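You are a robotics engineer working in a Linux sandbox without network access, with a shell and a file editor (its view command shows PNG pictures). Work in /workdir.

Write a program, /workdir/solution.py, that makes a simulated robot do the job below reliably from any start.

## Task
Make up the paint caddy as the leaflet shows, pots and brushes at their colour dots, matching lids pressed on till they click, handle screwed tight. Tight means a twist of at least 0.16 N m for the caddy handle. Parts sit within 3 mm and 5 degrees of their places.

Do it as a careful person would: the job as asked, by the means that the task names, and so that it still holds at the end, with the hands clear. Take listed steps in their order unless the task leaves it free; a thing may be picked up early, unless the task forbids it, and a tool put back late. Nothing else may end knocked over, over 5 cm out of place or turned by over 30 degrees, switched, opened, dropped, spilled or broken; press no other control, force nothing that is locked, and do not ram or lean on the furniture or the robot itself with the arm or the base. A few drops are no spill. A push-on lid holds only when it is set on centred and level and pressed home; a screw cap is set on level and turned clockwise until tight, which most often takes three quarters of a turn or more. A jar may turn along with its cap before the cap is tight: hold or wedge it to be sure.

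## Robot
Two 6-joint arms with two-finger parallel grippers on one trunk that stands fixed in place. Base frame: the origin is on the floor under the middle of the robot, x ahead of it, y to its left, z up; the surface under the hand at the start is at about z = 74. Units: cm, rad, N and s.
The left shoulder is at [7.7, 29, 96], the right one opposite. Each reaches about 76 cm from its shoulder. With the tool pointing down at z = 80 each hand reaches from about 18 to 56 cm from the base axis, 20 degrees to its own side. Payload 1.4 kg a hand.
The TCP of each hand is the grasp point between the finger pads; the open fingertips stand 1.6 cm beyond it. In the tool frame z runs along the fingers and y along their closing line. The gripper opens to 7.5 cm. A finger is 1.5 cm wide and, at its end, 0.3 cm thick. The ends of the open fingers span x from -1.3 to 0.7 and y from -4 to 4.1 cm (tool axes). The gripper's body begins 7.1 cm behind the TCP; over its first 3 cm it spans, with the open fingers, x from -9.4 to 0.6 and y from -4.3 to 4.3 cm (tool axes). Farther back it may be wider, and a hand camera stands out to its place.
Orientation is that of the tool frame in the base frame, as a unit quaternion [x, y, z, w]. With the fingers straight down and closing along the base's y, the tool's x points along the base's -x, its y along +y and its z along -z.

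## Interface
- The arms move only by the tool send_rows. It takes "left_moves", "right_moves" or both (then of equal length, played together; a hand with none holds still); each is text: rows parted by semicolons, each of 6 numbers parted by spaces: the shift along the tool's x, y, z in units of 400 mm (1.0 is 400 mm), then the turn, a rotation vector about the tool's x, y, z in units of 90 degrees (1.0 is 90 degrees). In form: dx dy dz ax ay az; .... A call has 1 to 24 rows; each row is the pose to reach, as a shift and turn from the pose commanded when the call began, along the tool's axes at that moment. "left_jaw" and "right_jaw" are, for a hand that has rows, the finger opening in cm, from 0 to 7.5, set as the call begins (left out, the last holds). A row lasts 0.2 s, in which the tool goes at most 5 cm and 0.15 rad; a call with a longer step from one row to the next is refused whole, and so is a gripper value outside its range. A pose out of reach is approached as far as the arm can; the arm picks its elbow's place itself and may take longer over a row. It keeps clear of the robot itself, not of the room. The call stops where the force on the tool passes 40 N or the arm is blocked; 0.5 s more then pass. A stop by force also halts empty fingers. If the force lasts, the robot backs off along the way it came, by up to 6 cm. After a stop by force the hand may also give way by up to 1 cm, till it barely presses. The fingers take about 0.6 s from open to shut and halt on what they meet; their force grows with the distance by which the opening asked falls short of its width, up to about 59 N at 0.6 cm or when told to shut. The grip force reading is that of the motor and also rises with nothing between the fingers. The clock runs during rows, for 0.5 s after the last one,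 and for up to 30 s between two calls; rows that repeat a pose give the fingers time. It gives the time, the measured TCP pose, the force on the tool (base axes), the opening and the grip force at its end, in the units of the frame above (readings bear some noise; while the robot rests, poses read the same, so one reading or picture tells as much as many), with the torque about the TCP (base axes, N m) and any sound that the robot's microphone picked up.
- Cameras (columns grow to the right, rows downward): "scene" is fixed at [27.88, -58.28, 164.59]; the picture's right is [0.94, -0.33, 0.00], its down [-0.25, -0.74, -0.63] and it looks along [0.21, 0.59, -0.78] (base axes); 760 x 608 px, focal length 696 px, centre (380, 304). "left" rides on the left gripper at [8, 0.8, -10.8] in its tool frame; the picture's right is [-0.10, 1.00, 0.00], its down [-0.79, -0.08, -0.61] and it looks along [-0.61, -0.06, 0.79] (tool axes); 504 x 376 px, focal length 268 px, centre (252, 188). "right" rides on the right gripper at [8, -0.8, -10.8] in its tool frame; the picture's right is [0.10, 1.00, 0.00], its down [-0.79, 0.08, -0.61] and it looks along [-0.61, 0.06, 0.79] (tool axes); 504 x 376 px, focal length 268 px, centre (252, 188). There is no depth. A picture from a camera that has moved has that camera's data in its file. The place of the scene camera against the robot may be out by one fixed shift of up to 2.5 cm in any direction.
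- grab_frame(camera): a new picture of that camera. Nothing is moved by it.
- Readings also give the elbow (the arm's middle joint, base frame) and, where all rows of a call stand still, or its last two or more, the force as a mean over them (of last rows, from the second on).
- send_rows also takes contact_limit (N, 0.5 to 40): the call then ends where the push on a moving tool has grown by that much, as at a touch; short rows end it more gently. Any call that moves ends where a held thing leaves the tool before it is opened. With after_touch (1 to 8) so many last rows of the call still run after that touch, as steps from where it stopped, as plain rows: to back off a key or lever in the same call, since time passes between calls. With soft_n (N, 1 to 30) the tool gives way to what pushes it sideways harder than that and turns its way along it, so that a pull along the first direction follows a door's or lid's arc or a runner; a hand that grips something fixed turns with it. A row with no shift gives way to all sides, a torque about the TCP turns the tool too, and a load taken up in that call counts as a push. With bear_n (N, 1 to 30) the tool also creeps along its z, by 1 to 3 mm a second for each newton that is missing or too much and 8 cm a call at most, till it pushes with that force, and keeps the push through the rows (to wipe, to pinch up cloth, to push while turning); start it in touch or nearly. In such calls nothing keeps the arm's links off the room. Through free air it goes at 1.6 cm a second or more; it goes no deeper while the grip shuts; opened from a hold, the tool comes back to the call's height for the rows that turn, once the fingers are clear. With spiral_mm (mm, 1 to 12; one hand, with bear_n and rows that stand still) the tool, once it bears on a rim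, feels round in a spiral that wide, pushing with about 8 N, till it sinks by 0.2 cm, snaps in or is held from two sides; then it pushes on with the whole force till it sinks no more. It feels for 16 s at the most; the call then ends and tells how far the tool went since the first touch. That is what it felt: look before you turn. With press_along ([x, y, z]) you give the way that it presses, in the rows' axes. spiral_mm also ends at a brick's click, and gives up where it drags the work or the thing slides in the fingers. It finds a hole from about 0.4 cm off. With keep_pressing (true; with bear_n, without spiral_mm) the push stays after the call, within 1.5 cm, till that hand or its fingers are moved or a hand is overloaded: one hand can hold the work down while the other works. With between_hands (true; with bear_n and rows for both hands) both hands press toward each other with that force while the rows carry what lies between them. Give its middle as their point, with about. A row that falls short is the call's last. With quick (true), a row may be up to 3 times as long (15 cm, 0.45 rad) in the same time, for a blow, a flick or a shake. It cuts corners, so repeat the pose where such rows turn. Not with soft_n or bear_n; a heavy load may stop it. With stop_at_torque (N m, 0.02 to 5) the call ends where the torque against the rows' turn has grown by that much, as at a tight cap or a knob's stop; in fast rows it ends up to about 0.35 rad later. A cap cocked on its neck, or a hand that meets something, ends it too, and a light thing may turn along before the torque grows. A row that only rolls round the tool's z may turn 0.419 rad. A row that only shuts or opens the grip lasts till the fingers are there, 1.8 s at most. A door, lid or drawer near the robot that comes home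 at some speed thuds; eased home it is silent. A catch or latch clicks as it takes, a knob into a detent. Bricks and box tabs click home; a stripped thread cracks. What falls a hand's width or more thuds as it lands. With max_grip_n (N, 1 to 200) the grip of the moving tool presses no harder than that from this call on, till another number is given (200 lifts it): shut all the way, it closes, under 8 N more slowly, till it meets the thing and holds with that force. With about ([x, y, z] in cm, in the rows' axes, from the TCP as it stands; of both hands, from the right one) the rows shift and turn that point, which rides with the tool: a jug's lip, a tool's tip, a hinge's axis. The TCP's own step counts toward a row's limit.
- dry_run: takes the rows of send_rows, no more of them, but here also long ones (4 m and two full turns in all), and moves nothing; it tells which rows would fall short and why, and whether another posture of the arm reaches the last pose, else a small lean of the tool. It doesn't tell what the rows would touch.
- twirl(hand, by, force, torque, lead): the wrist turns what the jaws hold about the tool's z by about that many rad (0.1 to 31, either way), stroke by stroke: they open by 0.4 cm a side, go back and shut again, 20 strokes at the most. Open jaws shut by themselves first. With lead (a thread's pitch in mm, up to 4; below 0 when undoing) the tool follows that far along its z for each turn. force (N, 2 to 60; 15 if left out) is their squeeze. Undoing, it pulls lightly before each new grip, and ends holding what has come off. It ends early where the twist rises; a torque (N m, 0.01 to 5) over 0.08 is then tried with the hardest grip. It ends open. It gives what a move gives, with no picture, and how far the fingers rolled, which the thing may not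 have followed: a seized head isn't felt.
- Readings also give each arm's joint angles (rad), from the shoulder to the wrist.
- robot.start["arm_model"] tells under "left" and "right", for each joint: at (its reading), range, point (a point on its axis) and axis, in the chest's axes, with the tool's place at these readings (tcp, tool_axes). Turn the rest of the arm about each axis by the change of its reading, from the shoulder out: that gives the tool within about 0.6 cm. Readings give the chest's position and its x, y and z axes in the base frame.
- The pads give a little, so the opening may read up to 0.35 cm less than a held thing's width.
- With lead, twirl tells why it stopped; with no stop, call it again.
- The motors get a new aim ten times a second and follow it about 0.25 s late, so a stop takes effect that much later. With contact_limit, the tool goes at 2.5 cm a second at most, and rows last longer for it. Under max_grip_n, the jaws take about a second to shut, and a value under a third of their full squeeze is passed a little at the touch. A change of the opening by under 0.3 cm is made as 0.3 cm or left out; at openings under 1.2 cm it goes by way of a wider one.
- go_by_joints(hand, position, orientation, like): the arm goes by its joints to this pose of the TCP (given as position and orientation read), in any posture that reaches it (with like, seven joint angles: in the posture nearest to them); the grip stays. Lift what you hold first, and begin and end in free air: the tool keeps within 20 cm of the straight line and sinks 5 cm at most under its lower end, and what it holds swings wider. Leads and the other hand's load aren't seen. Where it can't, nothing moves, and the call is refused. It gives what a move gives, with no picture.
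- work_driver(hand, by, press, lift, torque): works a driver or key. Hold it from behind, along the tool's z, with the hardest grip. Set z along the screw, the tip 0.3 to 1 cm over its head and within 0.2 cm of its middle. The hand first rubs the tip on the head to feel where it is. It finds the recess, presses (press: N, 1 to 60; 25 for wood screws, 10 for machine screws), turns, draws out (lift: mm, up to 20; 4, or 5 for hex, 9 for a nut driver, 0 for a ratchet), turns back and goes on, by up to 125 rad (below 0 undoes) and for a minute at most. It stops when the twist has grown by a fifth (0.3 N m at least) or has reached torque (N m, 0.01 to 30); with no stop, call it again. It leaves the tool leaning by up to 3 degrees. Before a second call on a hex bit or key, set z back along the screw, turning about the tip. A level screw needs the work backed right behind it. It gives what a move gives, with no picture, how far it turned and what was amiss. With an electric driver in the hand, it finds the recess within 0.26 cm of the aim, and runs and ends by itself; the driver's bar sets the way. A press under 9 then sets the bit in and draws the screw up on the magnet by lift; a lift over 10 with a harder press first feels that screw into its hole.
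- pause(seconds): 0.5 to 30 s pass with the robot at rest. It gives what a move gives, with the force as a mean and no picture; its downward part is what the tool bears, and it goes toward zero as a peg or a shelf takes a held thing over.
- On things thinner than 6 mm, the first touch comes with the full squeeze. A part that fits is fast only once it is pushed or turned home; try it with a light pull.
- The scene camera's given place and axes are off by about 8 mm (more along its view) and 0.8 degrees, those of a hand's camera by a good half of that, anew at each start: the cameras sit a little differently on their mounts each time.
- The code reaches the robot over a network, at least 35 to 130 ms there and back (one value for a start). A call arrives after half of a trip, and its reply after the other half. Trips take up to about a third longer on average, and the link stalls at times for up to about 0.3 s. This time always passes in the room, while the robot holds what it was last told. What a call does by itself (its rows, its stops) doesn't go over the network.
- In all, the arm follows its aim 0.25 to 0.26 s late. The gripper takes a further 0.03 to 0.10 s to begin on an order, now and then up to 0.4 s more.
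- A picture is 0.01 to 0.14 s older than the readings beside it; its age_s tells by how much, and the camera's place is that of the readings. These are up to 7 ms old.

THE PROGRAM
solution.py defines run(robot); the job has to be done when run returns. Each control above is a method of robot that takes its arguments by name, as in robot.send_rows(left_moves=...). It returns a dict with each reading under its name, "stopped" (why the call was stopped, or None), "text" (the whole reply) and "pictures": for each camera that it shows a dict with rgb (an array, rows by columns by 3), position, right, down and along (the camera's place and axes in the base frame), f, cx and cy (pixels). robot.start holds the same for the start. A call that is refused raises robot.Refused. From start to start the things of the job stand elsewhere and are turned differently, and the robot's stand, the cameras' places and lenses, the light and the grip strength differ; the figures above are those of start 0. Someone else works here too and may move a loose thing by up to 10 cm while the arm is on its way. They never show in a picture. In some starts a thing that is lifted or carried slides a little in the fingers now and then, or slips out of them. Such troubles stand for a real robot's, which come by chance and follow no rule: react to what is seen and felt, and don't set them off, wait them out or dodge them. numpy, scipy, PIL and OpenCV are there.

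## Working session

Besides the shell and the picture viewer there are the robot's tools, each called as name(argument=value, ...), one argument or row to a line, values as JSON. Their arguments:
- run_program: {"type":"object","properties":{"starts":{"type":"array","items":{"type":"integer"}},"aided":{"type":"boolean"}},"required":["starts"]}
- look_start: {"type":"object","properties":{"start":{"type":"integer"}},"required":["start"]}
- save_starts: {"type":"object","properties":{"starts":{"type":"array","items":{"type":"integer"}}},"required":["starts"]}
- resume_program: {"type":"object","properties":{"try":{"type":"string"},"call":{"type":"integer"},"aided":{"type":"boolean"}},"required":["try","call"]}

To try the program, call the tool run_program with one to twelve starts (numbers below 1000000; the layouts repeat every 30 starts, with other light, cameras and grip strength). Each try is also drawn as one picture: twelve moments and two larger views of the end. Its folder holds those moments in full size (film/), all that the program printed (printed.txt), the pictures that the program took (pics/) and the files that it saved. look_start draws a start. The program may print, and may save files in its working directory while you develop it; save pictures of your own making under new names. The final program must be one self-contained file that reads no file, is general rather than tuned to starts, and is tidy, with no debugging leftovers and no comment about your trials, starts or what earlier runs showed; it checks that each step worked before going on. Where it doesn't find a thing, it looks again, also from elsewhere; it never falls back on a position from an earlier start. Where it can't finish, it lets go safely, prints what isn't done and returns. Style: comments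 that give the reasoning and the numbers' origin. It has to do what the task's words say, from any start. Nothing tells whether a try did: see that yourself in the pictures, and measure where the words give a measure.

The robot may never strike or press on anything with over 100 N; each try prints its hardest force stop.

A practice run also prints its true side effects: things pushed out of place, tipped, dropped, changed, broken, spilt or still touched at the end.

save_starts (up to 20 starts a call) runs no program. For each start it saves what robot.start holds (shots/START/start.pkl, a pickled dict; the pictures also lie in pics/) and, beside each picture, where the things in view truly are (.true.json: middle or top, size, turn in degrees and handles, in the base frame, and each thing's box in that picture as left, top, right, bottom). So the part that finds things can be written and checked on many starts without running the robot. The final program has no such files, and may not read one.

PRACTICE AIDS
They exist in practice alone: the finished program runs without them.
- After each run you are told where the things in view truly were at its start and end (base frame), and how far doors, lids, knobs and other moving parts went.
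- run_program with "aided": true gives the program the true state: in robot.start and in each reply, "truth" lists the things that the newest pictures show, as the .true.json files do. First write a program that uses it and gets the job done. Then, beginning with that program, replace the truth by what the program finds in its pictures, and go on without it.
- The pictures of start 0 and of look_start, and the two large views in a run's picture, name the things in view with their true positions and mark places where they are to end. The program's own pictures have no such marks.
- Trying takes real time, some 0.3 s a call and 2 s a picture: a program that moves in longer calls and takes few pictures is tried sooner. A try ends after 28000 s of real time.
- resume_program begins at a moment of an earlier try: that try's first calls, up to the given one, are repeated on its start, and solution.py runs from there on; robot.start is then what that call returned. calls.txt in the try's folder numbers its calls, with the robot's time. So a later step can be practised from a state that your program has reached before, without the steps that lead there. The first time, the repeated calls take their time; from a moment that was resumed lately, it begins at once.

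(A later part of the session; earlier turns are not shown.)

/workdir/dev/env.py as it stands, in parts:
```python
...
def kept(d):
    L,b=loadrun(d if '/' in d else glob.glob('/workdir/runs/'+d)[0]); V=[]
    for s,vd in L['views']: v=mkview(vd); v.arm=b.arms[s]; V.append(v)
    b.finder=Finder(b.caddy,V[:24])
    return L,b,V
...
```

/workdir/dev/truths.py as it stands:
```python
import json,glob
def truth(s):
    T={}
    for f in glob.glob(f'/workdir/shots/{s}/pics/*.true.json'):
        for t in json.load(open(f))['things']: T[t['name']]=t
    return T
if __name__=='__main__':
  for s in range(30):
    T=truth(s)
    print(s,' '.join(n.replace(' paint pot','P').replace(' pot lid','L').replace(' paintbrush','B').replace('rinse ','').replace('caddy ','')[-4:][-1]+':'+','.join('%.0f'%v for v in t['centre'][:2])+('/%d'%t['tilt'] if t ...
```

```bash
cd /workdir/dev; cat src/70_bench.py src/55_grasp.py
```

```text
# ---------------------------------------------------------------- the work place

class Bench:
    """What is known of the work place, and the arms' ways through it."""

    def __init__(self, robot):
        self.robot = robot
        self.arms = {side: Arm(robot, side) for side in ('left', 'right')}
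        self.arms['left'].other, self.arms['right'].other = self.arms['right'], self.arms['left']
        self.things = {(kind, colour): Thing(kind, colour) for kind, colour in KIT}
        self.caddy = self.finder = None
        self.rack = []
        self.surveyed = False
        self.doubts = 0  # how many pictures have lately not shown the caddy where it should be

    # -- what is in the way

    def fixtures(self):
        found = []
        if self.caddy:
            caddy, (p, R) = self.caddy, self.caddy.mat
            found.append(Box(caddy.p, caddy.R, (*DECK_BOX[0], -4), (*DECK_BOX[1], 0), ground=True))
            found.append(Box(p, R, (*MAT_BOX[0], -6), (*MAT_BOX[1], MAT - DECK), ground=True))
            found.append(Box(p, R, (22, -50, -4), (40, 50, 40)))  # the leaflet's stand behind the mat
            found += [Ball(caddy.at(STUD, DECK + 0.8), 0.5), Ball(p + R @ np.r_[PEG, MAT + 0.9 - DECK], 0.45)]
        if not self.surveyed:  # anything as tall as a brush may stand anywhere
            found.append(Box(np.zeros(3), np.eye(3), (18, -80, 60), (90, 80, MAT + 17)))
        return found + self.rack

    def standing(self, but=()):
        """The things that have been seen and are in no hand."""
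        return [thing for thing in self.things.values() if thing.p is not None and thing.held is None and thing not in but]

    def known(self, but=()):
        return [thing for thing in self.standing(but) if not thing.lost]

    def loads(self):
        for arm in self.arms.values():
            if arm.load:
                arm.load.p, arm.load.R = arm.load_pose()
        return [arm.load for arm in self.arms.values() if arm.load]

    def other_arm(self, arm):
        other = arm.other
        p, R = other.pose()
        hand = [Ball(p + R @ b[:3], b[3]) for b in np.array([(-1, 0, -1, 4.5), (-4, 0, -8, 8), (-4, 0, -15, 5), (8, 0, -12, 3)])]
        return hand + [Ball(middle, radius + 1) for middle, radius in zip(arm_middles(*other.chain(other.q)[:2]), ARM_RADII)]

    def obstacles(self, arm):
        return self.other_arm(arm) + self.fixtures() + self.standing() + [load for load in self.loads() if load is not arm.load]

    def travel(self, arm, goal, jaw=None):
        for _ in range(3):  # a load that has slid down in the fingers is lifted clear first
            if arm.load and clearance(arm, arm.q, arm.load.balls(*arm.load.held), self.obstacles(arm)) < 0:
                arm.back_off(UP, 3)
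        arm.move(route(arm, goal, self.obstacles(arm), max(jaw or 0, arm.gap)), jaw=jaw)

    def park(self, arm):
        """Draws the arm back to its own side, clear of the other's work and of the table."""
        side = np.sign(arm.kin.base[1])
        goal = arm.kin.solve(arm.kin.base + [24, 16 * side, 5], aim(35 * side, 5))
        self.loads()
        if np.abs(goal - arm.q).max() > 0.1:
            self.travel(arm, goal)

    # -- looking

    def viewpoint(self, arm, target, distance, slope, swing=0, roll=0, hiding=(), unlike=()):
        """Readings at which the camera sees `target` in the free half of its picture, from about that distance, that
        many degrees off the vertical and that far round from the line to the shoulder. Nothing `hiding` may stand in
        the way, and the line of sight has to differ by 28 degrees from that of the views `unlike`."""
        radial = deg(np.arctan2(*(target - arm.kin.base)[1::-1]))
        grid = np.array(list(itertools.product(range(-60, 61, 15), range(-30, 41, 6), (-10, 0, 10), (0.85, 1, 1.15, 1.35, 1.6))))
        sight = unit(arm.mount[1] @ [0, -0.2, 1])  # 11 degrees above the picture's middle, as the fingers fill the bottom
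        R = aim(radial + swing + grid[:, 0], slope - deg(np.arccos(sight[2])) + grid[:, 1], roll + grid[:, 2])
        q = arm.readings_for(target - R @ arm.mount[0] - (R @ sight) * distance * grid[:, 3:], R)
        cost = (grid[:, 0] / 30) ** 2 + (grid[:, 1] / 14) ** 2 + (grid[:, 2] / 15) ** 2 + (np.log(grid[:, 3]) / 0.22) ** 2
        rays = target - (R @ sight)[:, None] * np.arange(1.5, 0.8 * distance, 0.7)[:, None]
        room = np.min([o.distance(rays).min(1) for o in hiding] + [np.full(len(q), 1.2)], 0)
        cost, open_view = cost + ((1.2 - room) / 0.5) ** 2, room > 0.4
        for view in unlike:
            open_view &= R @ sight @ unit(target - view.p) < np.cos(rad(28))
        order = [i for i in np.argsort(cost) if open_view[i] and arm.kin.margin(q[i]) >= 0.08]
        obstacles = self.obstacles(arm)
        for i in range(0, min(len(order), 400), 40):
            some = q[order[i:i + 40]]
            clear = clearance(arm, some, hand_balls(arm, 7.5), obstacles) > 2.5
            if clear.any():
                return some[clear][0]
        raise Trouble('no place to look from')

    def look(self, arm, rough=False):
        """A picture; where it shows the caddy, it also refines the arm's model and tells if the caddy has been shifted."""
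        view = arm.look()
        self.loads()
        for hull in hand_hulls(arm.other):
            if ((hull - view.p) @ view.R[:, 2]).min() > 1:
                view.cover(hull)
        view.caddy = self.caddy
        if not self.caddy:
            return view
        free = view.covered([hull for thing in self.known() + self.loads() for hull in thing.hulls()])
        fit = self.caddy.measure(free, False)
        if fit.matched < (0.8 if rough else 0.6) * fit.visible and (rough or fit.visible > 120):
            fit = max(fit, self.caddy.measure(free, True), key=lambda fit: fit.matched)
        if DEBUG > 1 or DEBUG and fit.visible > 60 and fit.matched < .7 * fit.visible: print('  look', arm.side, fit.matched, fit.visible)
        # The arm's model errs by under 0.8 cm; what is farther off is no fault of its.
        if fit.matched > max(50, 0.6 * fit.visible) and (rough or self.caddy.apart(self.caddy.level(free, fit)) < 0.8):
            arm.note(view, fit, self.caddy.p, self.caddy.R)
            arm.locate(view)
            # What the model still misses is the same for the caddy and the hand in this picture, and drops out.
            free.p, free.R = view.p, view.R
            view.caddy = copy.copy(self.caddy)
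            view.caddy.p, view.caddy.R = align([free], self.caddy.outline, self.caddy.p, self.caddy.R,
                                               spread((0.25, 0.25, 0.15), (0.25, 0.25, 0.4)), (5, 3, 2, 2), 7)[:2]
        elif self.surveyed and fit.visible > 85 and not 0.3 < fit.matched / fit.visible < 0.6:
            self.doubts += 1
            if self.doubts == 1:
                raise Trouble('the caddy is not seen where it was')
        return view

    def follow_caddy(self):
        """Looks at the caddy with each hand. If both see it shifted alike, it is taken there with all that is in it."""
        caddy, seen = self.caddy, []
        for arm in self.arms.values():
            self.park(arm.other)
            self.travel(arm, self.viewpoint(arm, caddy.at(DECK_BOX.mean(0)), 40, 35))
            view = arm.look()
            fit = max((caddy.measure(view, rough) for rough in (False, True)), key=lambda fit: fit.matched)
            if DEBUG: print('  caddy', fit.matched, fit.visible, caddy.level(view, fit).p - caddy.p)
            if fit.matched > 110:
                seen.append(caddy.level(view, fit))
        if len(seen) == 2 and seen[0].apart(seen[1]) < 1 and min(map(caddy.apart, seen)) > 0.5:
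            caddy.p, caddy.R = (seen[0].p + seen[1].p) / 2, rot('z', heading_of(seen[0].R + seen[1].R))
            for thing in self.things.values():
                if thing.placed:
                    self.seat(thing)

    def seat(self, thing):
        thing.p, thing.R = self.caddy.at(thing.home, SEAT[thing.kind]), np.eye(3)
        thing.placed, thing.lost, thing.views = True, False, []

    # -- the first look round

    def find_caddy(self):
        """Looks for the caddy from the scene camera and, if an arm is in the way, from the hands."""
        left, right = self.arms.values()
        for arm, y in ((None, 0), (left, 15), (right, -10), (left, 35), (right, -30)):
            if arm:
                self.park(arm.other)
                self.travel(arm, self.viewpoint(arm, np.array([50, y, DECK]), 42, 35))
            view = arm.look() if arm else View(self.robot.grab_frame(camera='scene')['pictures']['scene'])
            score, xy, heading = Caddy.search(view, (50, 0), 45, rad(np.arange(-180, 180, 6)))
            fit = Caddy(xy, heading).measure(view, True)
            if score > 0.4 and fit.matched > max(200, 0.7 * fit.visible):
                ray = fit.p - view.p
                self.caddy = Caddy((view.p + ray * (DECK - view.p[2]) / ray[2])[:2], heading_of(fit.R))
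                return
        raise Trouble('the caddy is not to be seen')

    def calibrate(self, arm):
        """Looks at the caddy in postures that differ in every joint, with the fingers at several openings."""
        self.park(arm.other)
        middle = self.caddy.at(DECK_BOX.mean(0))
        views = []
        for distance, slope, swing, roll, jaw in ((40, 35, 0, 0, 7.5), (36, 30, 40, 15, 3.5), (34, 55, 20, -20, 0.0),
                                                  (36, 35, -40, -10, 5.5), (42, 60, -15, 20, 1.5), (32, 45, 0, 0, 0.0)):
            views += self.peek(arm, middle, distance, slope, swing, jaw, rough=True, roll=roll)
            if len(views) in (1, 4):
                arm.fit_fingers(views)
        arm.fit_fingers(views)
        if len(arm.sightings) < 4:
            raise Trouble('the %s hand does not see the caddy well enough' % arm.side)
        return views

    def peek(self, arm, target, distance, slope, swing, jaw=0, rough=False, **wishes):
        """A list with one picture of `target`, or with none if the hand can't get there."""
        try:
            goal = self.viewpoint(arm, target, distance, slope, swing, **wishes)
            path = route(arm, goal, self.obstacles(arm), max(jaw, arm.gap))
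        except Trouble:
            return []
        arm.move(path, jaw=jaw)
        return [self.look(arm, rough)]

    def scan(self, arm):
        """Pictures of the arm's half of the table, each part of it from two directions at least."""
        self.park(arm.other)
        side, (p, R) = np.sign(arm.kin.base[1]), self.caddy.mat
        return [view for x, y, slope, swing in ((-20, 12, 15, 0), (-22, 34, 15, 0), (-6, 40, 30, -25), (10, 34, 42, 20), (10, 22, 42, -25), (-6, 22, 25, 25))
                for view in self.peek(arm, p + R @ (x, side * y - 4, MAT - DECK), 34, slope, side * swing)]

    def read_dots(self, views):
        """Gives each pot, lid and brush the well or hole whose dot has its colour."""
        for kinds, colours, places, dots in ((('pot', 'lid'), PAINTS, WELLS, WELL_DOTS), (('brush',), BRUSHES, HOLES, HOLE_DOTS)):
            P = np.array([self.caddy.at(dot) for dot in dots])
            tones = np.array([np.where(view.shows(view.project(P))[:, None], self.finder.tones(view).at(view.project(P)), np.nan) for view in views])
            wanted = np.array([Tones.of(colour) for colour in colours])
            # Least squares: the wood that blurs into the small dots shifts them all alike, and so changes nothing.
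            misses = np.sum((wanted[:, None] - np.nanmedian(tones, 0)) ** 2, -1)
            if DEBUG: print('dots', linear_sum_assignment(misses)[1], misses.round(2).tolist() if len(dots) == 3 else '')
            for colour, i in zip(colours, linear_sum_assignment(misses)[1]):
                for kind in kinds:
                    self.things[kind, colour].home = places[i]
        self.things['beaker', 'grey'].home, self.things['handle', 'brown'].home = BEAKER_WELL, STUD

    def find_rack(self):
        """The brushes' rack, a block of 12 by 3 by 3 cm, lies along the row of those that stand in it."""
        feet = np.array([t.p for t in self.known() if t.kind == 'brush' and t.R[2, 2] > 0.9 and not t.placed])
        if len(feet) == 3 or len(feet) == 2 and not self.rack:
            along = max((b - a for a, b in itertools.combinations(feet, 2)), key=norm)
            half = 6 if len(feet) == 3 else 8
            self.rack = [Box(np.r_[feet.mean(0)[:2], MAT], rot('z', np.arctan2(along[1], along[0])), (-half, -1.5, 0), (half, 1.5, 3))]

    def survey(self):
        if not self.caddy:
            self.find_caddy()
        views = [view for side in ('right', 'left') for step in (self.calibrate, self.scan) for view in step(self.arms[side])]
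        for view in views:
            view.arm.locate(view)
        self.finder = Finder(self.caddy, views)
        self.read_dots(views)
        missing = self.finder.assign(views, list(self.things.values()), self.caddy.p, 80, [])
        if missing:
            self.finder.assign(self.scan(self.arms['left']) + self.scan(self.arms['right']), missing, self.caddy.p, 80, self.known())
        self.find_rack()
        self.surveyed = True

    # -- keeping track

    def search(self, thing):
        """Finds a thing that is not where it was: first round that place, then all over the table."""
        if DEBUG: print('search', thing.name)
        thing.fallen = True
        near = self.caddy.p if thing.p is None else np.r_[thing.p[:2], min(thing.p[2], self.caddy.ground(thing.p) + 4)]
        views, arms = [], sorted(self.arms.values(), key=lambda arm: norm(arm.kin.base - near))
        for arm in arms:
            self.park(arm.other)
            for distance, slope, swing in ((32, 30, -25), (32, 45, 25), (40, 15, 0)):
                views += self.peek(arm, near, distance, slope, swing, 7.5)
                if len(views) > 1 and not self.finder.assign(views, [thing], near, 22, self.known(), 0.55):
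                    return self.find_rack()
            views += self.scan(arm)
            for slope, swing in ((20, -20), (40, 20)):
                views += self.peek(arm, self.caddy.at(DECK_BOX.mean(0)), 32, slope, swing, 7.5)
            if not self.finder.assign(views, [thing], self.caddy.p, 80, self.known(), 0.5 if arm is arms[0] else SURE):
                return self.find_rack()
        thing.missed += 1
        raise Trouble('the %s is not to be seen' % thing.name)

    def strays(self):
        """The things that may stand in the way unseen; one that a search has already missed is let be."""
        return [thing for thing in self.standing() if thing.lost and not thing.missed]

    def review(self, view, target):
        """Marks the things near `target` that should plainly show in this picture and do not."""
        for thing in self.known([target]):
            if not thing.placed and norm(thing.p - target.p) < 16:
                others = self.known([thing])
                for seeing in self.finder.seeing([view], thing.p, others):
                    if seeing.shows(seeing.project(thing.shape.outline(seeing, thing.p, thing.R)[0])).mean() > 0.8:
                        score = self.finder.follow(view, thing, others)[0]
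                        thing.lost = score < 0.3
                        if DEBUG and score < .45: print('  review', thing.name, '%.2f' % score)

    def confirm(self, view, thing):
        """Fits the thing in a close picture. False if it is gone, or lies so differently that the grasp has to be chosen anew."""
        finder, others, before = self.finder, self.known([thing]), (thing.p, thing.R)
        score, p, R = finder.follow(view, thing, others)
        if DEBUG: print('  confirm %.2f' % score, p - thing.p, deg(rotvec(R @ thing.R.T)))
        if score < 0.3:
            thing.lost = True
            finder.assign([view], [thing], thing.p, 13, others, 0.6)
            return False
        # One picture from near by, with the earlier ones from other sides, tells best how it stands.
        views = [view] + (thing.views[:3] if norm(p - thing.p) < 1.3 else [])
        same = finder.refine(views, thing, p, R, others, 0.3)[0] + 0.04
        for rival, q, axes in finder.candidates(views, thing, p, 2, others):
            if rival > same and axes[:, 2] @ R[:, 2] < 0.98:
                if DEBUG: print('  rival %.2f %.2f' % (rival, same), q - p, axes[:, 2])
                _, p, R = finder.refine([view], thing, q, axes, others, 0.4)
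                same = rival
        p, R = finder.oriented(views, thing, p, R, others)
        axis = R[:, 2] @ before[1]
        thing.p, thing.R, thing.views = p, before[1] @ upright(axis), views  # the grasp's azimuth counts from the old axes
        return norm(p - before[0]) < 0.8 and axis[2] > np.cos(rad(10))


# ---------------------------------------------------------------- choosing grasps

# All things are round, so a grasp is just how far the fingers lean from the thing's axis (0: from its top, 90: from
# its side); from which side they come (the azimuth) is free, at picking and again at placing.
LEANS = np.arange(-60, 241, 5)
AZIMUTHS = np.arange(0, 360, 10)
Grip = collections.namedtuple('Grip', 'pad height width force lean lift')
# The thing's axis passes through the point `pad` (tool axes) at `height` over its middle. Then its width (cm), the
# squeeze (N), the lean that suits it best and how far it is lifted at first (cm).
GRIPS = {
    'pot': Grip((0.1, 0, 0.8), 0.7, 3.6, 35, 20, 5),
    'lid': Grip((0.3, 0, 1.25), 0.03, 4.0, 30, 20, 4),
    'beaker': Grip((0.1, 0, 0.7), 1.9, 5.0, 40, 30, 5),
    'brush': Grip((0.1, 0, 0.7), 0.0, 0.9, 50, 65, 6),
    'handle': Grip((0.1, 0, 0.7), 4.1, 3.1, 45, 40, 4),
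}
# Holds elsewhere along it, only for bringing a thing within reach of its proper grip.
SPARE_GRIPS = {'pot': [GRIPS['pot']._replace(height=-0.9)], 'beaker': [GRIPS['beaker']._replace(height=-1.9)],
               'handle': [GRIPS['handle']._replace(height=0.0, width=1.4), GRIPS['handle']._replace(height=-4.2, width=1.8)],
               'brush': [GRIPS['brush']._replace(height=height) for height in (-5.5, -2.7, 2.5)]}
OPENING = 1.6  # how much wider than the thing the fingers come down


def in_hand(grip, lean):
    """A thing's middle and axes in tool axes, for any array of leans."""
    R = np.swapaxes(aim(0, lean), -1, -2)
    return grip.pad - grip.height * R[..., 2], R


def fits_hand(thing, grip, lean):
    """Whether the thing stays clear of the palm and, beside that, of the camera."""
    x, _, z, _ = thing.balls(*in_hand(grip, lean)).T
    return np.all((z > -4.3) | (x > 2) & (z > -7))


def way_out(R):
    """The direction in which the open hand comes and goes: half up, half along the fingers."""
    return unit(UP - R[..., 2])


def postures(arm, grip, p, R, held, obstacles, tilt=0, spare=1):
    """The cost of holding a thing at p and R, for each way `held` in the hand and each azimuth; infinite where it can't be.

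    It also has to be possible to come and go, to lift the thing, and to lean it toward the hand by `tilt` degrees.
    Plans keep some room to `spare`, since the thing never lies in the fingers quite as planned.
    With `obstacles` None, only the joints' ranges count.
    """
    spun, back = R @ rot('z', rad(AZIMUTHS)), np.swapaxes(held[1], -1, -2)[:, None]
    axes, tilted = spun @ back, spun @ rot('y', -rad(tilt)) @ back
    tcp = p - apply(axes, held[0][:, None])
    leaning = p + 0.5 * UP - apply(tilted, held[0][:, None])
    # Not from below, and closing about level.
    possible = (axes[..., 2, 2] < 0.25 - 0.15 * spare) & (np.abs(axes[..., 2, 1]) < 0.7 - 0.15 * spare)
    tcp, axes, leaning, tilted = tcp[possible], axes[possible], leaning[possible], tilted[possible]
    q = arm.readings_for(np.stack([tcp, tcp + 2 * way_out(axes), tcp + 5 * way_out(axes), tcp + grip.lift * UP, leaning]),
                         np.stack([axes] * 4 + [tilted]))
    margin = arm.kin.margin(q).min(0)
    room, good = np.full(len(tcp), 6.0), margin > 0.02 + 0.03 * spare
    if good.any() and obstacles is not None:
        room[good] = clearance(arm, q[:, good], hand_balls(arm, grip.width + OPENING, False), obstacles, 1.1).min(0)
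    cost = np.full(possible.shape, np.inf)
    # The arm's model is best near the middle of the wrist's range, and a level closing line slips least.
    cost[possible] = np.where(good & (room > 0.5 * spare - 0.1), 3 * np.maximum(1 - margin / 0.2, 0) ** 2 + 4 * np.maximum(1 - room / 1.4, 0) ** 2
                              + (q[0, :, 4] / 0.9) ** 2 + (q[0, :, 5] / 2) ** 2 + (axes[:, 2, 1] / 0.4) ** 2, np.inf)
    return cost


Hop = collections.namedtuple('Hop', 'arm grip lean azimuth rest cost')  # `rest` is None if the thing goes straight to its place
REGRASP = 3.0  # the cost of setting a thing down on the way
TILTS = {'pot': 10, 'beaker': 10, 'lid': 8}  # degrees by which these lean as they are put in or on


def cheapest(cost, places, aside):
    """The total and the stops of the best way from stop 0 to stop 1 in four hops at most, given the cost of holding the
    thing at each stop in each manner. A hop keeps its manner. With `aside` the direct hop is ruled out."""
    steps = np.array([(row + cost).min(1) for row in cost]) + REGRASP + 0.02 * norm(places[:, None] - places, axis=-1)
    steps[:, 0] = np.inf
    steps[0, 1] += np.inf if aside else 0
    left, ways = steps[:, 1], [[stop, 1] for stop in range(len(cost))]
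    for _ in range(3):
        total = steps + left
        ways = [[stop] + ways[then] if total[stop, then] < left[stop] else ways[stop] for stop, then in enumerate(total.argmin(1))]
        left = np.minimum(left, total.min(1))
    return left[0], ways[0]


def plan(arms, thing, grips, goal, obstacles, rests, failures=0, aside=False):
    """The first hop of the cheapest way to the pose `goal`, or None; rests() gives the poses where it may be set down.

    After failures the costs are shuffled a little, so that another way is tried. With `aside` it must go to a rest first.
    """
    groups = [(arm, grip, [lean for lean in LEANS if fits_hand(thing, grip, lean)]) for grip in grips for arm in arms]
    manners = [(arm, grip, lean) for arm, grip, leans in groups for lean in leans]

    def costs(stop, obstacles, tilt=0):
        return np.concatenate([postures(arm, grip, *stop, in_hand(grip, np.array(leans)), obstacles, tilt) for arm, grip, leans in groups])
    stops = [(thing.p, thing.R), goal]
    first = costs(stops[0], obstacles)
    first += np.random.default_rng(failures).uniform(0, min(failures, 3), first.shape)
    # The last hop has to be exact, so it takes the proper grip, near its best lean.
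    liking = [((lean - grip.lean) / 30) ** 2 if grip is GRIPS[thing.kind] else np.inf for _, grip, lean in manners]
    cost = np.array([first.min(1), costs(goal, obstacles, TILTS.get(thing.kind, 0)).min(1) + liking])
    total, way = cheapest(cost, np.array([thing.p, goal[0]]), aside)
    if total > 2 * REGRASP + 1.5 and np.isfinite(cost.min(1)).all():
        stops += rests()
        # Clearances take long to work out, so that is done only for the rests that lie on the best way so far.
        cost, unchecked = np.vstack([cost] + [costs(stop, None).min(1) for stop in stops[2:]]), set(range(2, len(stops)))
        while True:
            total, way = cheapest(cost, np.array([p for p, _ in stops]), aside)
            if not np.isfinite(total) or not unchecked.intersection(way):
                break
            for stop in unchecked.intersection(way):
                cost[stop] = costs(stops[stop], obstacles).min(1)
            unchecked -= set(way)
    if not np.isfinite(total):
        return None
    manner = (cost[0] + cost[way[1]]).argmin()
    hop = Hop(*manners[manner], AZIMUTHS[first[manner].argmin()], None if way[1] == 1 else stops[way[1]], total)
    if DEBUG: print(thing.name, 'plan %.1f' % total, hop.arm.side, hop.grip.height, hop.lean, hop.azimuth, len(way) - 1, hop.rest and (hop.rest[0].round(0), hop.rest[1][:, 2]))
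    return hop
```

```bash
cd /workdir/dev; cat seg.sh; cat calls.py; ls ../runs | tail -25; grep -n "stopped\|blocked\|out of reach" ../runs/03[34]*/out.txt | head -20
```

```text
#!/bin/sh
# seg.sh run from-view lines
grep -A${3:-20} -m1 "\[v$2 " /workdir/runs/$1/out.txt | cut -c1-${4:-170}
from env import *
L,b,V=kept(sys.argv[1]); side=sys.argv[2]; a=b.arms[side]
for i in range(int(sys.argv[3]),int(sys.argv[4])):
    l=L['log'][i]; r=l['r']
    if 'left_position' in r:
        a.read_own(r); p,R=a.pose(a.q); kw=l['kw']; mv=[k for k in kw if 'moves' in k]
        last=np.array([float(x) for x in kw[mv[0]].split(';')[-1].split()])*[40,40,40,90,90,90] if mv else ''
        print(i,l['call'][:4],mv and mv[0][0],mv and kw[mv[0]].count(';')+1,last,b.caddy.local(p),deg(a.q).round(0),'m%.2f'%a.kin.margin(a.q),np.round(r[side+'_force']),r[side+'_finger_gap'],(r['stopped'] or '')[:60],'REACH' if 'out of reach' in r['text'] else '')
031_start207
032_start200
032_start207
032_start230
032_start267
033_start210
033_start211
033_start212
033_start213
033_start214
033_start215
033_start216
033_start217
033_start218
033_start219
034_start220
034_start221
034_start222
034_start223
034_start224
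034_start225
034_start226
034_start227
034_start228
034_start229
../runs/033_start214/out.txt:60:the left arm was stopped: stopped in row 10 (left hand): the arm was blocked; the commanded pose is now the measured one
../runs/033_start214/out.txt:63:the left arm was stopped: stopped in row 4 (left hand): the arm was blocked; the commanded pose is now the measured one
../runs/034_start225/out.txt:150:the right arm was stopped: stopped in row 5 (right hand): the force on the tool passed its limit at 40 N (the readings are from after the stop); the commanded pose is now the measured one
../runs/034_start225/out.txt:277:the right arm was stopped: out of reach
```

```bash
cd /workdir/dev; sed -n 140,165p ../runs/034_start225/out.txt | cut -c1-200; echo ...; sed -n 268,290p ../runs/034_start225/out.txt | cut -c1-200; grep -n "40 N\|force on the tool passed" ../runs/034_start225/calls.txt | cut -c1-200 | head; sed -n 52,70p ../runs/033_start214/out.txt | cut -c1-200
```

```text
    [-0.35 -0.04  0.18] [-0.2 -7.8  0.1]
    [0.13 0.09 0.08] [-0.2 -8.   0.2]
    [ 0.12 -0.02  0.15] [-0.3 -0.7  0.1]
  in [ 0.12 -0.02  0.15] [-0.3 -0.7  0.1]
  pressed 13 [-0.05 -0.01 -0.17] [-0.    0.01  1.  ] True
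  [v68 c362]  in place? blue lid 71 91 0.61 [-0.04  0.21 -0.01] [-0.01  0.    1.  ]
    TRUE [0.1 0.1 2.1] tilt 0 yaw -40.0 [79.9, 81.0]
== blue lid True clock 583
green lid plan 4.2 right 0.03 25 40 1 None
  [v69 c365]  confirm 0.93 [ 0.12  0.11 -0.1 ] [ 0.01 -0.03  0.62]
the right arm was stopped: stopped in row 5 (right hand): the force on the tool passed its limit at 40 N (the readings are from after the stop); the commanded pose is now the measured one
green lid plan 4.7 right 0.03 30 40 1 None
  [v70 c375]  confirm 0.91 [0.01 0.01 0.  ] [-0.08 -0.12  0.65]
  at [-0.82 -0.34  0.23] gap 3.86 28.1
  [v71 c386]  held 65 67 [ 0.06  0.04 -0.17] [ 0.5 -0.7 -0.3]
  [v72 c389]  held 61 66 [ 0.04 -0.02 -0.07] [-0.3  0.2  0.3]
  over [-0.23 -0.02  1.2 ] [ 0.4 -8.2  0. ]
    [-0.53  0.07  0.09] [ 0.4 -7.6  0.1]
    [ 0.18 -0.03  0.03] [ 0.3 -8.5  0. ]
    [0.29 0.05 0.03] [ 0.8 -1.3  0.1]
  in [0.29 0.05 0.03] [ 0.8 -1.3  0.1]
  pressed 13 [-0.09  0.03 -0.21] [ 0.   -0.01  1.  ] True
  [v73 c402]  in place? green lid 73 89 0.51 [0.05 0.05 0.  ] [-0.   -0.01  1.  ]
    TRUE [0.1 0.1 2.1] tilt 0 yaw 42.0 [79.9, 81.0]
== green lid True clock 642
black lid plan 4.1 right 0.03 30 0 1 None
...
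  [v112 c656]  [v113 c659]  watched 2 104 121 0.52 [-0.13  0.05 -0.01] [0.21 0.94 0.39] [array([ 28., -12.,  -5.]), array([ 10., -26., -11.])] mid [-0.05  0.01  7.98]
  footed [-0.05  0.01  7.98]
  over [ 0.02 -0.04  0.5 ] [0.28 0.17 0.01]
  in [-0.16 -0.02 -0.6 ] [1. 1. 3.]
  in [ 0.14 -0.03 -0.78] [-0.  1.  1.]
  [v114 c667]  [v115 c671]  watched 2 91 109 0.40 [-0.02 -0.02  0.04] [-0.32  0.7   0.17] [array([31., -5., -2.]), array([ 10., -26., -12.])] mid [ 0.09 -0.    5.9 ]
  footed [ 0.09 -0.    5.9 ]
  foot [ 0.04 -0.   -0.75]
  range [ 57.5 -12.5]
the right arm was stopped: out of reach
  [v116 c687]  [v117 c690]  in place? brown handle 168 186 0.28 [ 0.06 -0.02  0.39] [ 0. -0.  1.]
brown handle plan 3.1 right 4.1 40 40 1 None
  [v118 c694]  confirm 0.83 [-0.1   0.    0.08] [ 0.2   0.05 -0.12]
  at [ 0.08 -0.05  0.13] gap 3.08 39.6
  [v119 c702]  held 139 145 [-0.06 -0.02 -0.03] [ 0.5  0.4 -0.2]
  [v120 c706]  [v121 c709]  watched 2 95 118 0.43 [0.09 0.   0.06] [-0.04  1.75  0.32] [array([ 10., -26., -12.]), array([32.,  1., -2.])] mid [ 0.09 -0.    5.94]
  footed [ 0.09 -0.    5.94]
  range [ 50.  -12.5]
  turn 10.0 [0 0 0 0]
  turn 70.0 [ 0.   -0.    0.03  0.03]
  turn 130.0 [0.03 0.01 0.01 0.07]
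  turn 190.0 [0.07 0.06 0.04 0.01]
  turn 250.0 [0.01 0.04 0.03 0.01]
== white pot True clock 284
black pot plan 9.8 left 0.7 95 80 2 (array([27., 45., 76.]), array([0.5 , 0.87, 0.  ]))
  [v38 c171]  confirm 0.90 [-0.14 -0.09  0.06] [-0.51  0.73 -0.32]
  at [ 0.01 -0.06  0.11] gap 3.48 31.9
  [v39 c178]  held 73 74 [ 0.06 -0.01 -0.02] [-0.2 -0.   0. ]
  [v40 c181]  held 74 75 [-0.   -0.    0.01] [-0.2 -0.2 -0. ]
  down [-0.27 -0.14  0.08]
black pot plan 5.7 left 0.7 55 60 1 None
the left arm was stopped: stopped in row 10 (left hand): the arm was blocked; the commanded pose is now the measured one
black pot plan 6.5 left 0.7 55 60 1 None
  [v41 c195]  confirm 0.84 [ 0.16 -0.24  0.01] [-1.09  0.66 -0.5 ]
the left arm was stopped: stopped in row 4 (left hand): the arm was blocked; the commanded pose is now the measured one
black pot plan 7.7 left 0.7 60 60 1 None
  [v42 c202]  confirm 0.85 [0.   0.04 0.05] [-0.9  -1.22  0.05]
  at [0.03 0.01 0.02] gap 3.46 31.3
  [v43 c209]  held 72 72 [ 0.09 -0.01  0.04] [ 0.2 -0.1  0.2]
  [v44 c213]  held 72 72 [ 0.   -0.   -0.01] [0.1 0.1 0.1]
  over [ 0.29 -0.04  0.5 ] [ -0.3 -10.1  -0.5]
  in [-0.22 -0.02 -2.  ] [-0.7 -0.  -0.2]
```

```bash
cd /workdir/dev; python calls.py 034_start225 right 362 386 2>&1 | cut -c1-260; python calls.py 034_start225 right 670 690 2>&1 | cut -c1-260
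```

```text
362 send r 19 [ 30.84 -15.79 -17.3    1.21  10.13  -4.14] [-23.71 -27.68   2.54] [ 11.  -2. 151.   7. -11. -28.] m0.43 [ 4.  2. -2.] 6.57  
363 paus [] []  [-23.71 -27.68   2.53] [ 11.  -2. 151.   7. -11. -28.] m0.43 [5. 3. 0.] 6.57  
365 send r 7 [ 2.38  0.95  4.24 -0.65  3.83  1.61] [-23.57 -27.23  -1.43] [ 12.   9. 152.  -5. -11. -27.] m0.40 [ 1. -1.  4.] 5.59  
366 send r 6 [ 0.05  0.07  1.44 -0.2  -0.52 -0.06] [-23.84 -27.23  -2.45] [ 12.  12. 152.  -7. -11. -27.] m0.40 [-2. -1.  5.] 5.57 stopped in row 5 (right hand): the force on the tool passed  
367 go_b [] []  [-23.82 -27.25  -2.41] [ 12.  12. 152.  -6. -11. -27.] m0.40 [ 0.  1. -2.] 5.57  
368 paus [] []  [-23.83 -27.25  -2.41] [ 12.  12. 152.  -6. -11. -27.] m0.40 [-0.  1. -2.] 5.59  
369 paus [] []  [-23.83 -27.24  -2.41] [ 12.  12. 152.  -6. -11. -27.] m0.40 [ 2.  0. -3.] 5.59  
370 send r 1 [-0.2  -0.16  0.22  0.14 -0.39 -0.06] [-23.81 -27.28  -2.42] [ 12.  12. 152.  -7. -11. -27.] m0.40 [ 0.  0. -1.] 5.59  
371 send r 7 [-2.24 -0.39 -3.35  0.6  -1.19 -0.26] [-23.39 -27.19   0.95] [ 12.   3. 150.   3. -11. -27.] m0.44 [ 0. -0. -5.] 5.59  
372 send r 7 [ 0.7  -0.28 -1.35  0.66 -6.86 -0.94] [-23.83 -27.93   2.31] [  8.  -4. 155.   1. -15. -29.] m0.36 [ 4.  3. -1.] 6.57  
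373 paus [] []  [-23.84 -27.95   2.31] [  8.  -4. 155.   1. -15. -29.] m0.36 [ 5.  3. -1.] 6.57  
375 send r 7 [ 2.45  0.9   3.83 -0.36  3.34  1.77] [-23.79 -27.42  -1.63] [  9.   8. 156. -12. -14. -28.] m0.32 [ 0. -2.  3.] 5.59  
376 send r 6 [ 0.04 -0.09  1.41  0.25 -0.57 -0.13] [-23.97 -27.28  -2.56] [ 10.  11. 156. -14. -14. -27.] m0.32 [-7. -3. 20.] 5.57  
377 send r 6 [-0.67  0.28 -0.36 -1.24 -1.47 -0.03] [-23.96 -27.25  -2.5 ] [ 10.  11. 157. -14. -14. -27.] m0.32 [-4. -3. 14.] 5.57  
378 send r 6 [-0.13  0.02 -0.03 -0.12 -0.3  -0.05] [-23.96 -27.23  -2.5 ] [ 10.  11. 157. -14. -14. -27.] m0.32 [-4. -3. 13.] 5.57  
379 send r 3 [ 0.71 -0.44  0.3   0.87  1.72 -0.33] [-23.93 -27.32  -2.58] [ 10.  11. 157. -14. -14. -27.] m0.32 [-11.  -2.  25.] 5.55  
380 send r 1 [-0.09  0.11 -0.75 -0.14  0.55  0.79] [-23.93 -27.36  -2.49] [ 10.  11. 156. -14. -14. -27.] m0.32 [-5. -0.  6.] 5.57  
381 send r 1 [0. 0. 0. 0. 0. 0.] [-23.87 -27.37  -2.46] [ 10.  11. 156. -14. -14. -27.] m0.32 [-2. -0.  1.] 3.86  
382 send r 3 [0. 0. 0. 0. 0. 0.] [-23.86 -27.37  -2.47] [ 10.  11. 156. -14. -14. -27.] m0.32 [-2. -0.  2.] 3.86  
383 send r 8 [-2.79 -0.67 -4.18  0.85 -0.86  0.43] [-23.54 -27.44   1.73] [  9.  -1. 153.   0. -14. -27.] m0.38 [-1.  2. -5.] 3.86  
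384 paus [] []  [-23.53 -27.43   1.74] [  9.  -1. 153.   0. -14. -27.] m0.38 [-1.  1. -4.] 3.86  
671 send r 1 [0. 0. 0. 0. 0. 0.] [-0.33 -3.24 10.31] [ 34.  33. 103. -20.   5.   4.] m0.61 [ 1. -0.  2.] 3.0  
672 send r 2 [1.99 0.26 0.55 9.54 1.98 4.85] [-0.41 -3.18 10.19] [ 35.  33. 103. -20.   9.   6.] m0.61 [2. 0. 5.] 3.0  REACH
673 go_b [] []  [-0.25 -3.26 10.39] [ 35.  33. 103. -20.   9.   6.] m0.61 [ 0. -1.  0.] 3.0  
674 send r 2 [ 4.9  -0.26  0.44  2.98  5.26  0.37] [-0.38 -3.2  10.23] [ 35.  33. 104. -20.  10.   7.] m0.61 [2. 1. 5.] 3.0  REACH
675 go_b [] []  [-0.28 -3.24 10.37] [ 35.  33. 103. -20.  10.   7.] m0.61 [ 0. -1.  0.] 3.0  
676 paus [] []  [-0.28 -3.23 10.38] [ 35.  33. 103. -20.  10.   7.] m0.61 [ 1.  0. -1.] 3.0  
677 paus [] []  [-0.28 -3.23 10.38] [ 35.  33. 103. -20.  10.   7.] m0.61 [ 1. -0. -0.] 3.0  
678 send r 1 [-0.37 -0.05  0.08 -0.04 -0.79  0.07] [-0.23 -3.29 10.39] [ 35.  33. 103. -20.  10.   7.] m0.61 [ 1.  0. -2.] 3.0  
679 send r 1 [0. 0. 0. 0. 0. 0.] [-0.25 -3.26 10.4 ] [ 35.  33. 103. -20.  10.   7.] m0.61 [ 0. -0. -1.] 4.2  
680 send r 2 [0. 0. 0. 0. 0. 0.] [-0.25 -3.26 10.4 ] [ 35.  33. 103. -20.  10.   7.] m0.61 [ 0. -2. -0.] 4.2  
681 send r 7 [-2.12  0.02 -4.2   0.74  0.73  0.62] [-2.   -4.13 13.89] [ 35.  26. 106. -16.  10.   7.] m0.63 [ 6.  2. -2.] 4.2  
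682 send r 24 [  7.81 -33.43 -38.01  35.08  50.33  47.32] [-24.27 -48.91  23.23] [-34.   8.  87.  78.   0.   1.] m0.17 [ 2. -1. -1.] 4.2  
683 send r 1 [ 0. -0. -0. -0.  0.  0.] [-24.33 -48.92  23.26] [-34.   8.  87.  78.   0.   1.] m0.17 [ 2.  0. -2.] 4.2  
684 send l 18 [-15.07   5.91   5.43  32.61  28.39  51.82] [-24.37 -48.93  23.31] [-34.   8.  87.  79.  -0.   1.] m0.16 [ 3. -0. -1.] 4.2  
685 paus [] []  [-24.37 -48.91  23.33] [-34.   8.  87.  79.  -0.   1.] m0.16 [ 2. -0. -1.] 4.2  
687 send l 16 [ -5.17  -7.14  -0.16 -25.89  -2.85 -56.05] [-24.38 -48.92  23.35] [-34.   8.  87.  79.  -0.   1.] m0.16 [ 2.  0. -2.] 4.2  
688 paus [] []  [-24.39 -48.93  23.37] [-34.   8.  87.  79.  -0.   1.] m0.16 [ 2.  1. -1.] 4.2  
```

```bash
cd /workdir/dev; python - <<'E' 2>&1 | cut -c1-400
from env import *
L,b,V=kept('034_start225')
for i in (366,672,674):
    r=L['log'][i]['r']; print(i,[l for l in r['text'].split('\n') if 'reach' in l or 'stop' in l], r['left_position'], r['right_position'], r['left_elbow'])
E
```

```text
366 ['stops so far: 1, the hardest at 40 N', 'stopped in row 5 (right hand): the force on the tool passed its limit at 40 N (the readings are from after the stop); the commanded pose is now the measured one'] [29.9, 46.18, 102.52] [30.87, -23.54, 76.16] [10.43, 33.01, 122.2]
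672 ['right hand out of reach, approached as far as the arm can: row 1 (row 1: the arm would meet the other arm; short by 0.7 cm and 0.017 rad)', 'stops so far: 1, the hardest at 40 N'] [36.82, 2.14, 85.99] [53.91, 0.94, 89.7] [11.4, 23.29, 121.59]
674 ['right hand out of reach, approached as far as the arm can: row 2 (row 2: the arm would meet the other arm; short by 1.1 cm and 0.017 rad)', 'stops so far: 1, the hardest at 40 N'] [36.83, 2.12, 86.0] [53.94, 0.92, 89.74] [11.4, 23.29, 121.59]
```

```bash
cd /workdir/dev; grep -h "range \|tight" ../runs/03[34]*/out.txt | cut -c1-170; grep -h "^  at " ../runs/03[34]*/out.txt | awk '$0~/gap 3\.[89]/' | tr -d '[]' | awk '{print $2,$3,$4}' | sort -k3 -n | awk '{printf "%s | ", $0} END{print ""}'
```

```text
  found orange brush 0.86 [  6.66 -29.39   4.77] [ 0. -0.  1.]
orange brush plan 10.4 right 0.0 75 0 2 (array([ 27., -15.,  74.]), array([0.87, 0.5 , 0.  ]))
orange brush plan 5.2 right 0.0 65 30 1 None
  [v88 c509]  in place? orange brush 63 63 0.80 [-0.07  0.01 -0.17] [ 0.01 -0.01  1.  ]
== orange brush True clock 853
  range [ 45. -20.]
  tight 1465.0 [0.02 0.03 0.1  0.07 0.04 0.03 0.08 0.09 0.19 0.22 0.29 0.3 ] 0.07
  in place? orange brush 143 143 0.85 [ 0.01  0.02 -0.28] [-0.   -0.01  1.  ]
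  found orange brush 0.91 [  6.47 -29.48   4.98] [-0. -0.  1.]
orange brush plan 3.6 right 0.0 70 0 1 None
  [v81 c472]  in place? orange brush 61 61 0.78 [-0.06  0.02 -0.14] [ 0.01 -0.01  1.  ]
== orange brush True clock 767
  range [ 47.5 -65. ]
  tight 1455.0 [0.01 0.03 0.   0.04 0.01 0.01 0.   0.16 0.2  0.27 0.32 0.35] 0.1
  in place? orange brush 140 151 0.84 [-0.03  0.03 -0.21] [-0. -0.  1.]
  found orange brush 0.94 [  6.6  -29.39   4.81] [ 0. -0.  1.]
orange brush plan 3.6 right 0.0 70 0 1 None
  [v84 c485]  in place? orange brush 62 62 0.79 [ 0.01  0.01 -0.15] [ 0. -0.  1.]
== orange brush True clock 788
  range [ 65. -65.]
  tight 1475.0 [0.06 0.06 0.01 0.05 0.01 0.   0.01 0.01 0.08 0.26 0.3  0.35] 0.09
  in place? orange brush 140 141 0.85 [ 0.08  0.04 -0.32] [ 0. -0.  1.]
  found orange brush 0.92 [  6.47 -29.44   4.93] [-0. -0.  1.]
orange brush plan 10.3 right 0.0 75 10 2 (array([ 30., -27.,  74.]), array([ 1., -0.,  0.]))
orange brush plan 5.2 right 0.0 65 0 1 None
  [v94 c572]  in place? orange brush 60 61 0.71 [-0.    0.02 -0.13] [ 0.   -0.01  1.  ]
== orange brush True clock 956
  range [ 65. -65.]
  tight 1455.0 [-0.01  0.02  0.03  0.06  0.    0.02  0.03 -0.02  0.28  0.27  0.26  0.25] 0.12
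  in place? orange brush 138 138 0.84 [ 0.08  0.05 -0.31] [-0.   -0.01  1.  ]
  found orange brush 0.97 [  6.55 -29.45   4.92] [ 0. -0.  1.]
orange brush plan 3.7 right 0.0 70 0 1 None
  [v87 c515]  in place? orange brush 56 60 0.74 [-0.03  0.05 -0.16] [ 0.01 -0.    1.  ]
== orange brush True clock 831
  range [ 12.5 -65. ]
  tight 1460.0 [0.   0.04 0.05 0.03 0.05 0.04 0.06 0.13 0.17 0.25 0.29 0.28] 0.09
  in place? orange brush 146 146 0.83 [ 0.07  0.02 -0.32] [ 0. -0.  1.]
  found orange brush 0.97 [  6.51 -29.44   4.88] [-0. -0.  1.]
orange brush plan 3.6 right 0.0 70 0 1 None
  [v90 c537]  in place? orange brush 54 63 0.78 [-0.02  0.03 -0.16] [ 0.01 -0.    1.  ]
== orange brush True clock 911
  range [ 60. -20.]
  tight 1450.0 [ 0.02  0.03  0.07  0.    0.    0.04 -0.01  0.14  0.18  0.32  0.29  0.57] 0.1
  in place? orange brush 142 142 0.85 [ 0.07  0.03 -0.32] [ 0. -0.  1.]
  found orange brush 0.90 [  6.51 -29.43   4.86] [-0.  0.  1.]
orange brush plan 3.6 right 0.0 70 0 1 None
  [v83 c482]  in place? orange brush 60 61 0.76 [-0.05  0.03 -0.17] [ 0.01 -0.01  1.  ]
== orange brush True clock 811
  range [ 42.5 -65. ]
  tight 1445.0 [ 0.01  0.03  0.01 -0.03  0.06 -0.01  0.03  0.2   0.24  0.19  0.25  0.3 ] 0.1
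  in place? orange brush 142 142 0.85 [ 0.07  0.04 -0.31] [-0.   -0.01  1.  ]
  found orange brush 0.97 [  6.5  -29.42   4.85] [-0.  0.  1.]
orange brush plan 3.7 right 0.0 70 0 1 None
  [v87 c499]  in place? orange brush 55 58 0.70 [-0.04 -0.1  -0.15] [ 0. -0.  1.]
== orange brush True clock 818
  range [ 55. -65.]
  tight 1450.0 [ 0.04  0.01  0.02  0.01  0.06  0.04 -0.01  0.01  0.18  0.25  0.3   0.29] 0.09
  in place? orange brush 130 130 0.84 [ 0.06  0.02 -0.34] [-0. -0.  1.]
  found orange brush 1.00 [  6.47 -29.43   4.88] [-0.  0.  1.]
orange brush plan 3.6 right 0.0 70 0 1 None
  [v84 c474]  in place? orange brush 58 63 0.74 [-0.02  0.06 -0.16] [ 0.01 -0.01  1.  ]
== orange brush True clock 788
  range [ 65. -65.]
  tight 1465.0 [0.04 0.05 0.03 0.   0.08 0.01 0.2  0.16 0.28 0.24 0.24 0.27] 0.08
  in place? orange brush 151 151 0.86 [ 0.08  0.04 -0.32] [-0. -0.  1.]
  found orange brush 0.94 [  6.34 -29.49   5.01] [-0.01 -0.    1.  ]
orange brush plan 3.4 right 0.0 65 20 1 None
  [v84 c483]  in place? orange brush 60 60 0.79 [-0.06  0.04 -0.16] [ 0.01 -0.01  1.  ]
== orange brush True clock 828
  range [ 62.5 -65. ]
  tight 1450.0 [-0.01 -0.01  0.01  0.04  0.    0.    0.01  0.05  0.01  0.28  0.25  0.43] 0.1
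  in place? orange brush 141 143 0.84 [ 0.04  0.05 -0.3 ] [-0.   -0.01  1.  ]
  found orange brush 0.95 [  6.47 -29.42   4.96] [0. 0. 1.]
orange brush plan 3.4 right 0.0 65 20 1 None
  [v97 c560]  in place? orange brush 63 63 0.78 [ 0.13  0.26 -0.16] [0.03 0.03 1.  ]
== orange brush True clock 934
  range [ 45. -65.]
  tight 1450.0 [ 0.03 -0.04  0.03  0.07  0.07  0.03  0.    0.07  0.32  0.31  0.18  0.28] 0.09
  in place? orange brush 120 126 0.84 [-0.01  0.01 -0.31] [-0.01 -0.01  1.  ]
  found orange brush 0.95 [  6.57 -29.45   4.81] [0. 0. 1.]
orange brush plan 3.4 right 0.0 65 10 1 None
  [v90 c541]  in place? orange brush 44 45 0.71 [-0.01 -0.03 -0.16] [-0.   -0.01  1.  ]
== orange brush True clock 897
  range [ 65. -65.]
  tight 1450.0 [0.01 0.   0.03 0.02 0.04 0.02 0.02 0.04 0.04 0.27 0.34 0.56] 0.1
  in place? orange brush 141 142 0.85 [ 0.05  0.02 -0.27] [ 0. -0.  1.]
  found orange brush 0.98 [  6.43 -29.42   4.93] [-0.  0.  1.]
orange brush plan 3.7 right 0.0 70 10 1 None
  [v86 c494]  in place? orange brush 54 59 0.74 [ 0.    0.02 -0.18] [0. 0. 1.]
== orange brush True clock 797
  range [ 65.  -27.5]
  tight 1445.0 [0.04 0.05 0.   0.05 0.01 0.02 0.04 0.15 0.21 0.29 0.28 0.53] 0.07
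  in place? orange brush 113 132 0.84 [-0.03 -0.02 -0.29] [-0.02 -0.02  1.  ]
  found orange brush 0.92 [  6.38 -29.42   4.97] [-0.  0.  1.]
orange brush plan 10.3 right 0.0 75 10 2 (array([36., -6., 74.]), array([0.5 , 0.87, 0.  ]))
orange brush plan 5.2 right 0.0 70 60 1 None
  [v95 c555]  in place? orange brush 60 62 0.76 [ 0.03  0.07 -0.2 ] [0.01 0.01 1.  ]
== orange brush True clock 929
  range [ 42.5 -20. ]
  tight 1460.0 [ 0.08  0.05  0.04  0.01  0.05  0.05 -0.01  0.01  0.1   0.44  0.43  0.31] 0.095
  in place? orange brush 139 142 0.86 [ 0.06 -0.   -0.32] [-0.   -0.01  1.  ]
  found orange brush 0.99 [  6.46 -29.42   4.93] [0. 0. 1.]
orange brush plan 3.6 right 0.0 70 0 1 None
  [v85 c491]  in place? orange brush 58 59 0.77 [-0.07 -0.04 -0.15] [ 0.01 -0.    1.  ]
== orange brush True clock 785
  range [ 40.  -17.5]
  tight 1440.0 [0.04 0.02 0.05 0.05 0.04 0.04 0.13 0.19 0.2  0.28 0.28 0.52] 0.10500000000000001
  in place? orange brush 121 131 0.85 [ 0.    0.01 -0.27] [-0.01 -0.    1.  ]
  found orange brush 0.93 [  6.5  -29.5    4.91] [-0. -0.  1.]
orange brush plan 3.6 right 0.0 70 0 1 None
  [v89 c508]  in place? orange brush 57 57 0.77 [ 0.03  0.01 -0.18] [-0. -0.  1.]
== orange brush True clock 811
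  range [ 57.5 -12.5]
  range [ 50.  -12.5]
  tight 1450.0 [ 0.04  0.01 -0.    0.01  0.03  0.01  0.04  0.01  0.06  0.28  0.32  0.4 ] 0.105
  in place? orange brush 138 139 0.84 [ 0.01 -0.03 -0.25] [ 0.   -0.01  1.  ]
  found orange brush 0.96 [  6.62 -29.47   4.83] [-0. -0.  1.]
orange brush plan 3.7 right 0.0 70 0 1 None
  [v86 c480]  in place? orange brush 56 59 0.76 [-0.03  0.   -0.15] [ 0.01 -0.    1.  ]
== orange brush True clock 762
  range [ 45. -65.]
  tight 1445.0 [ 0.08  0.09  0.02  0.06  0.09  0.07  0.06 -0.03  0.09  0.3   0.36  0.5 ] 0.07
  in place? orange brush 136 138 0.84 [ 0.04 -0.   -0.27] [ 0.01 -0.    1.  ]
  found orange brush 0.99 [  6.41 -29.42   4.88] [-0.  0.  1.]
orange brush plan 3.6 right 0.0 70 10 1 None
  [v81 c476]  in place? orange brush 62 62 0.78 [-0.01  0.02 -0.16] [ 0.01 -0.    1.  ]
== orange brush True clock 797
  range [ 42.5 -17.5]
  tight 1435.0 [0.04 0.05 0.02 0.01 0.05 0.04 0.04 0.1  0.17 0.24 0.3  0.29] 0.09
  in place? orange brush 144 148 0.86 [ 0.05  0.   -0.34] [-0.01 -0.01  1.  ]
  found orange brush 1.00 [  6.46 -29.45   4.88] [-0.  0.  1.]
orange brush plan 3.6 right 0.0 70 0 1 None
  [v81 c467]  in place? orange brush 59 62 0.75 [-0.03  0.03 -0.15] [ 0.01 -0.01  1.  ]
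== orange brush True clock 754
  range [ 65. -65.]
  tight 1465.0 [0.03 0.   0.   0.   0.01 0.05 0.25 0.27 0.12 0.26 0.31 0.5 ] 0.11
  in place? orange brush 153 153 0.86 [ 0.08  0.04 -0.33] [-0.   -0.01  1.  ]
  found orange brush 0.96 [  6.46 -29.41   4.87] [-0. -0.  1.]
orange brush plan 3.7 right 0.0 70 0 1 None
  [v81 c455]  in place? orange brush 62 62 0.79 [-0.05 -0.04 -0.17] [ 0.01 -0.01  1.  ]
== orange brush True clock 721
  range [ 60. -30.]
  tight 1445.0 [ 0.01  0.02  0.03  0.02 -0.01  0.01  0.03  0.03  0.21  0.24  0.26  0.49] 0.085
  in place? orange brush 152 152 0.85 [ 0.    0.02 -0.23] [ 0. -0.  1.]
0.01 -0.28 -0.04 | 0.03 -0.07 -0.04 | -0.07 -0.01 -0.03 | 0.03 -0.07 -0.02 | 0.03 -0.06 0. | 0.03 0.01 -0. | 0.12 -0.02 0. | -0.07 0.06 0.01 | 0.15 0.1 0.01 | 0.21 -0.11 0.01 | -0.07 -0.04 0.03 | -0.07 0. 0.03 | 0.18 0.21 0.03 | -0.03 -0.21 0.04 | -0.08 0.36 0.04 | 0.04 -0.04 0.04 | 0.22 0.13 0.04 | 0.09 0.1 0.05 | -0.01 -0. 0.06 | 0.03 -0.05 0.06 | 0.05 -0.16 0.06 | 0.07 -0.06 0.06 | -0.46 -0.12 0.07 | 0. -0.16 0.07 | 0.01 -0.05 0.07 | 0.01 0.11 0.07 | 0.12 0.02 0.07 | 0.22 0.16 0.07 | -0.12 0.09 0.08 | 0.04 0.12 0.08 | 0.05 0.03 0.08 | 0.07 -0.09 0.08 | 0.14 -0.05 0.08 | -0.17 0.05 0.09 | 0.19 -0.03 0.09 | -0.06 -0.11 0.1 | -0.24 0.05 0.1 | 0.04 -0.05 0.1 | 0.08 0.06 0.1 | 0.15 -0.01 0.1 | 0.01 -0.04 0.11 | 0.07 -0.15 0.11 | -0.18 -0.08 0.12 | -0.57 0.09 0.12 | 0.01 0.2 0.12 | 0.23 -0.02 0.12 | -0.06 -0.01 0.13 | 0.1 -0.19 0.13 | -0.03 0.1 0.14 | 0.08 -0.07 0.14 | 0.12 0.09 0.14 | 0.16 -0.07 0.14 | -0.03 0.12 0.15 | 0.27 0.14 0.15 | -0.17 -0.03 0.16 | 0.04 0.11 0.16 | -0.43 0.56 0.17 | 0.05 -0.03 0.17 | 0.13 0.08 0.18 | 0.13 0.09 0.19 | 0.14 0.09 0.2 | -0.01 -0.17 0.21 | 0.11 0.1 0.21 | -0.18 -0.03 0.22 | -0.82 -0.34 0.23 | 0.15 -0.04 0.23 | 0.19 -0.08 0.26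 | 0.07 -0.07 0.31 | 0.11 -0.12 0.47 | 
```

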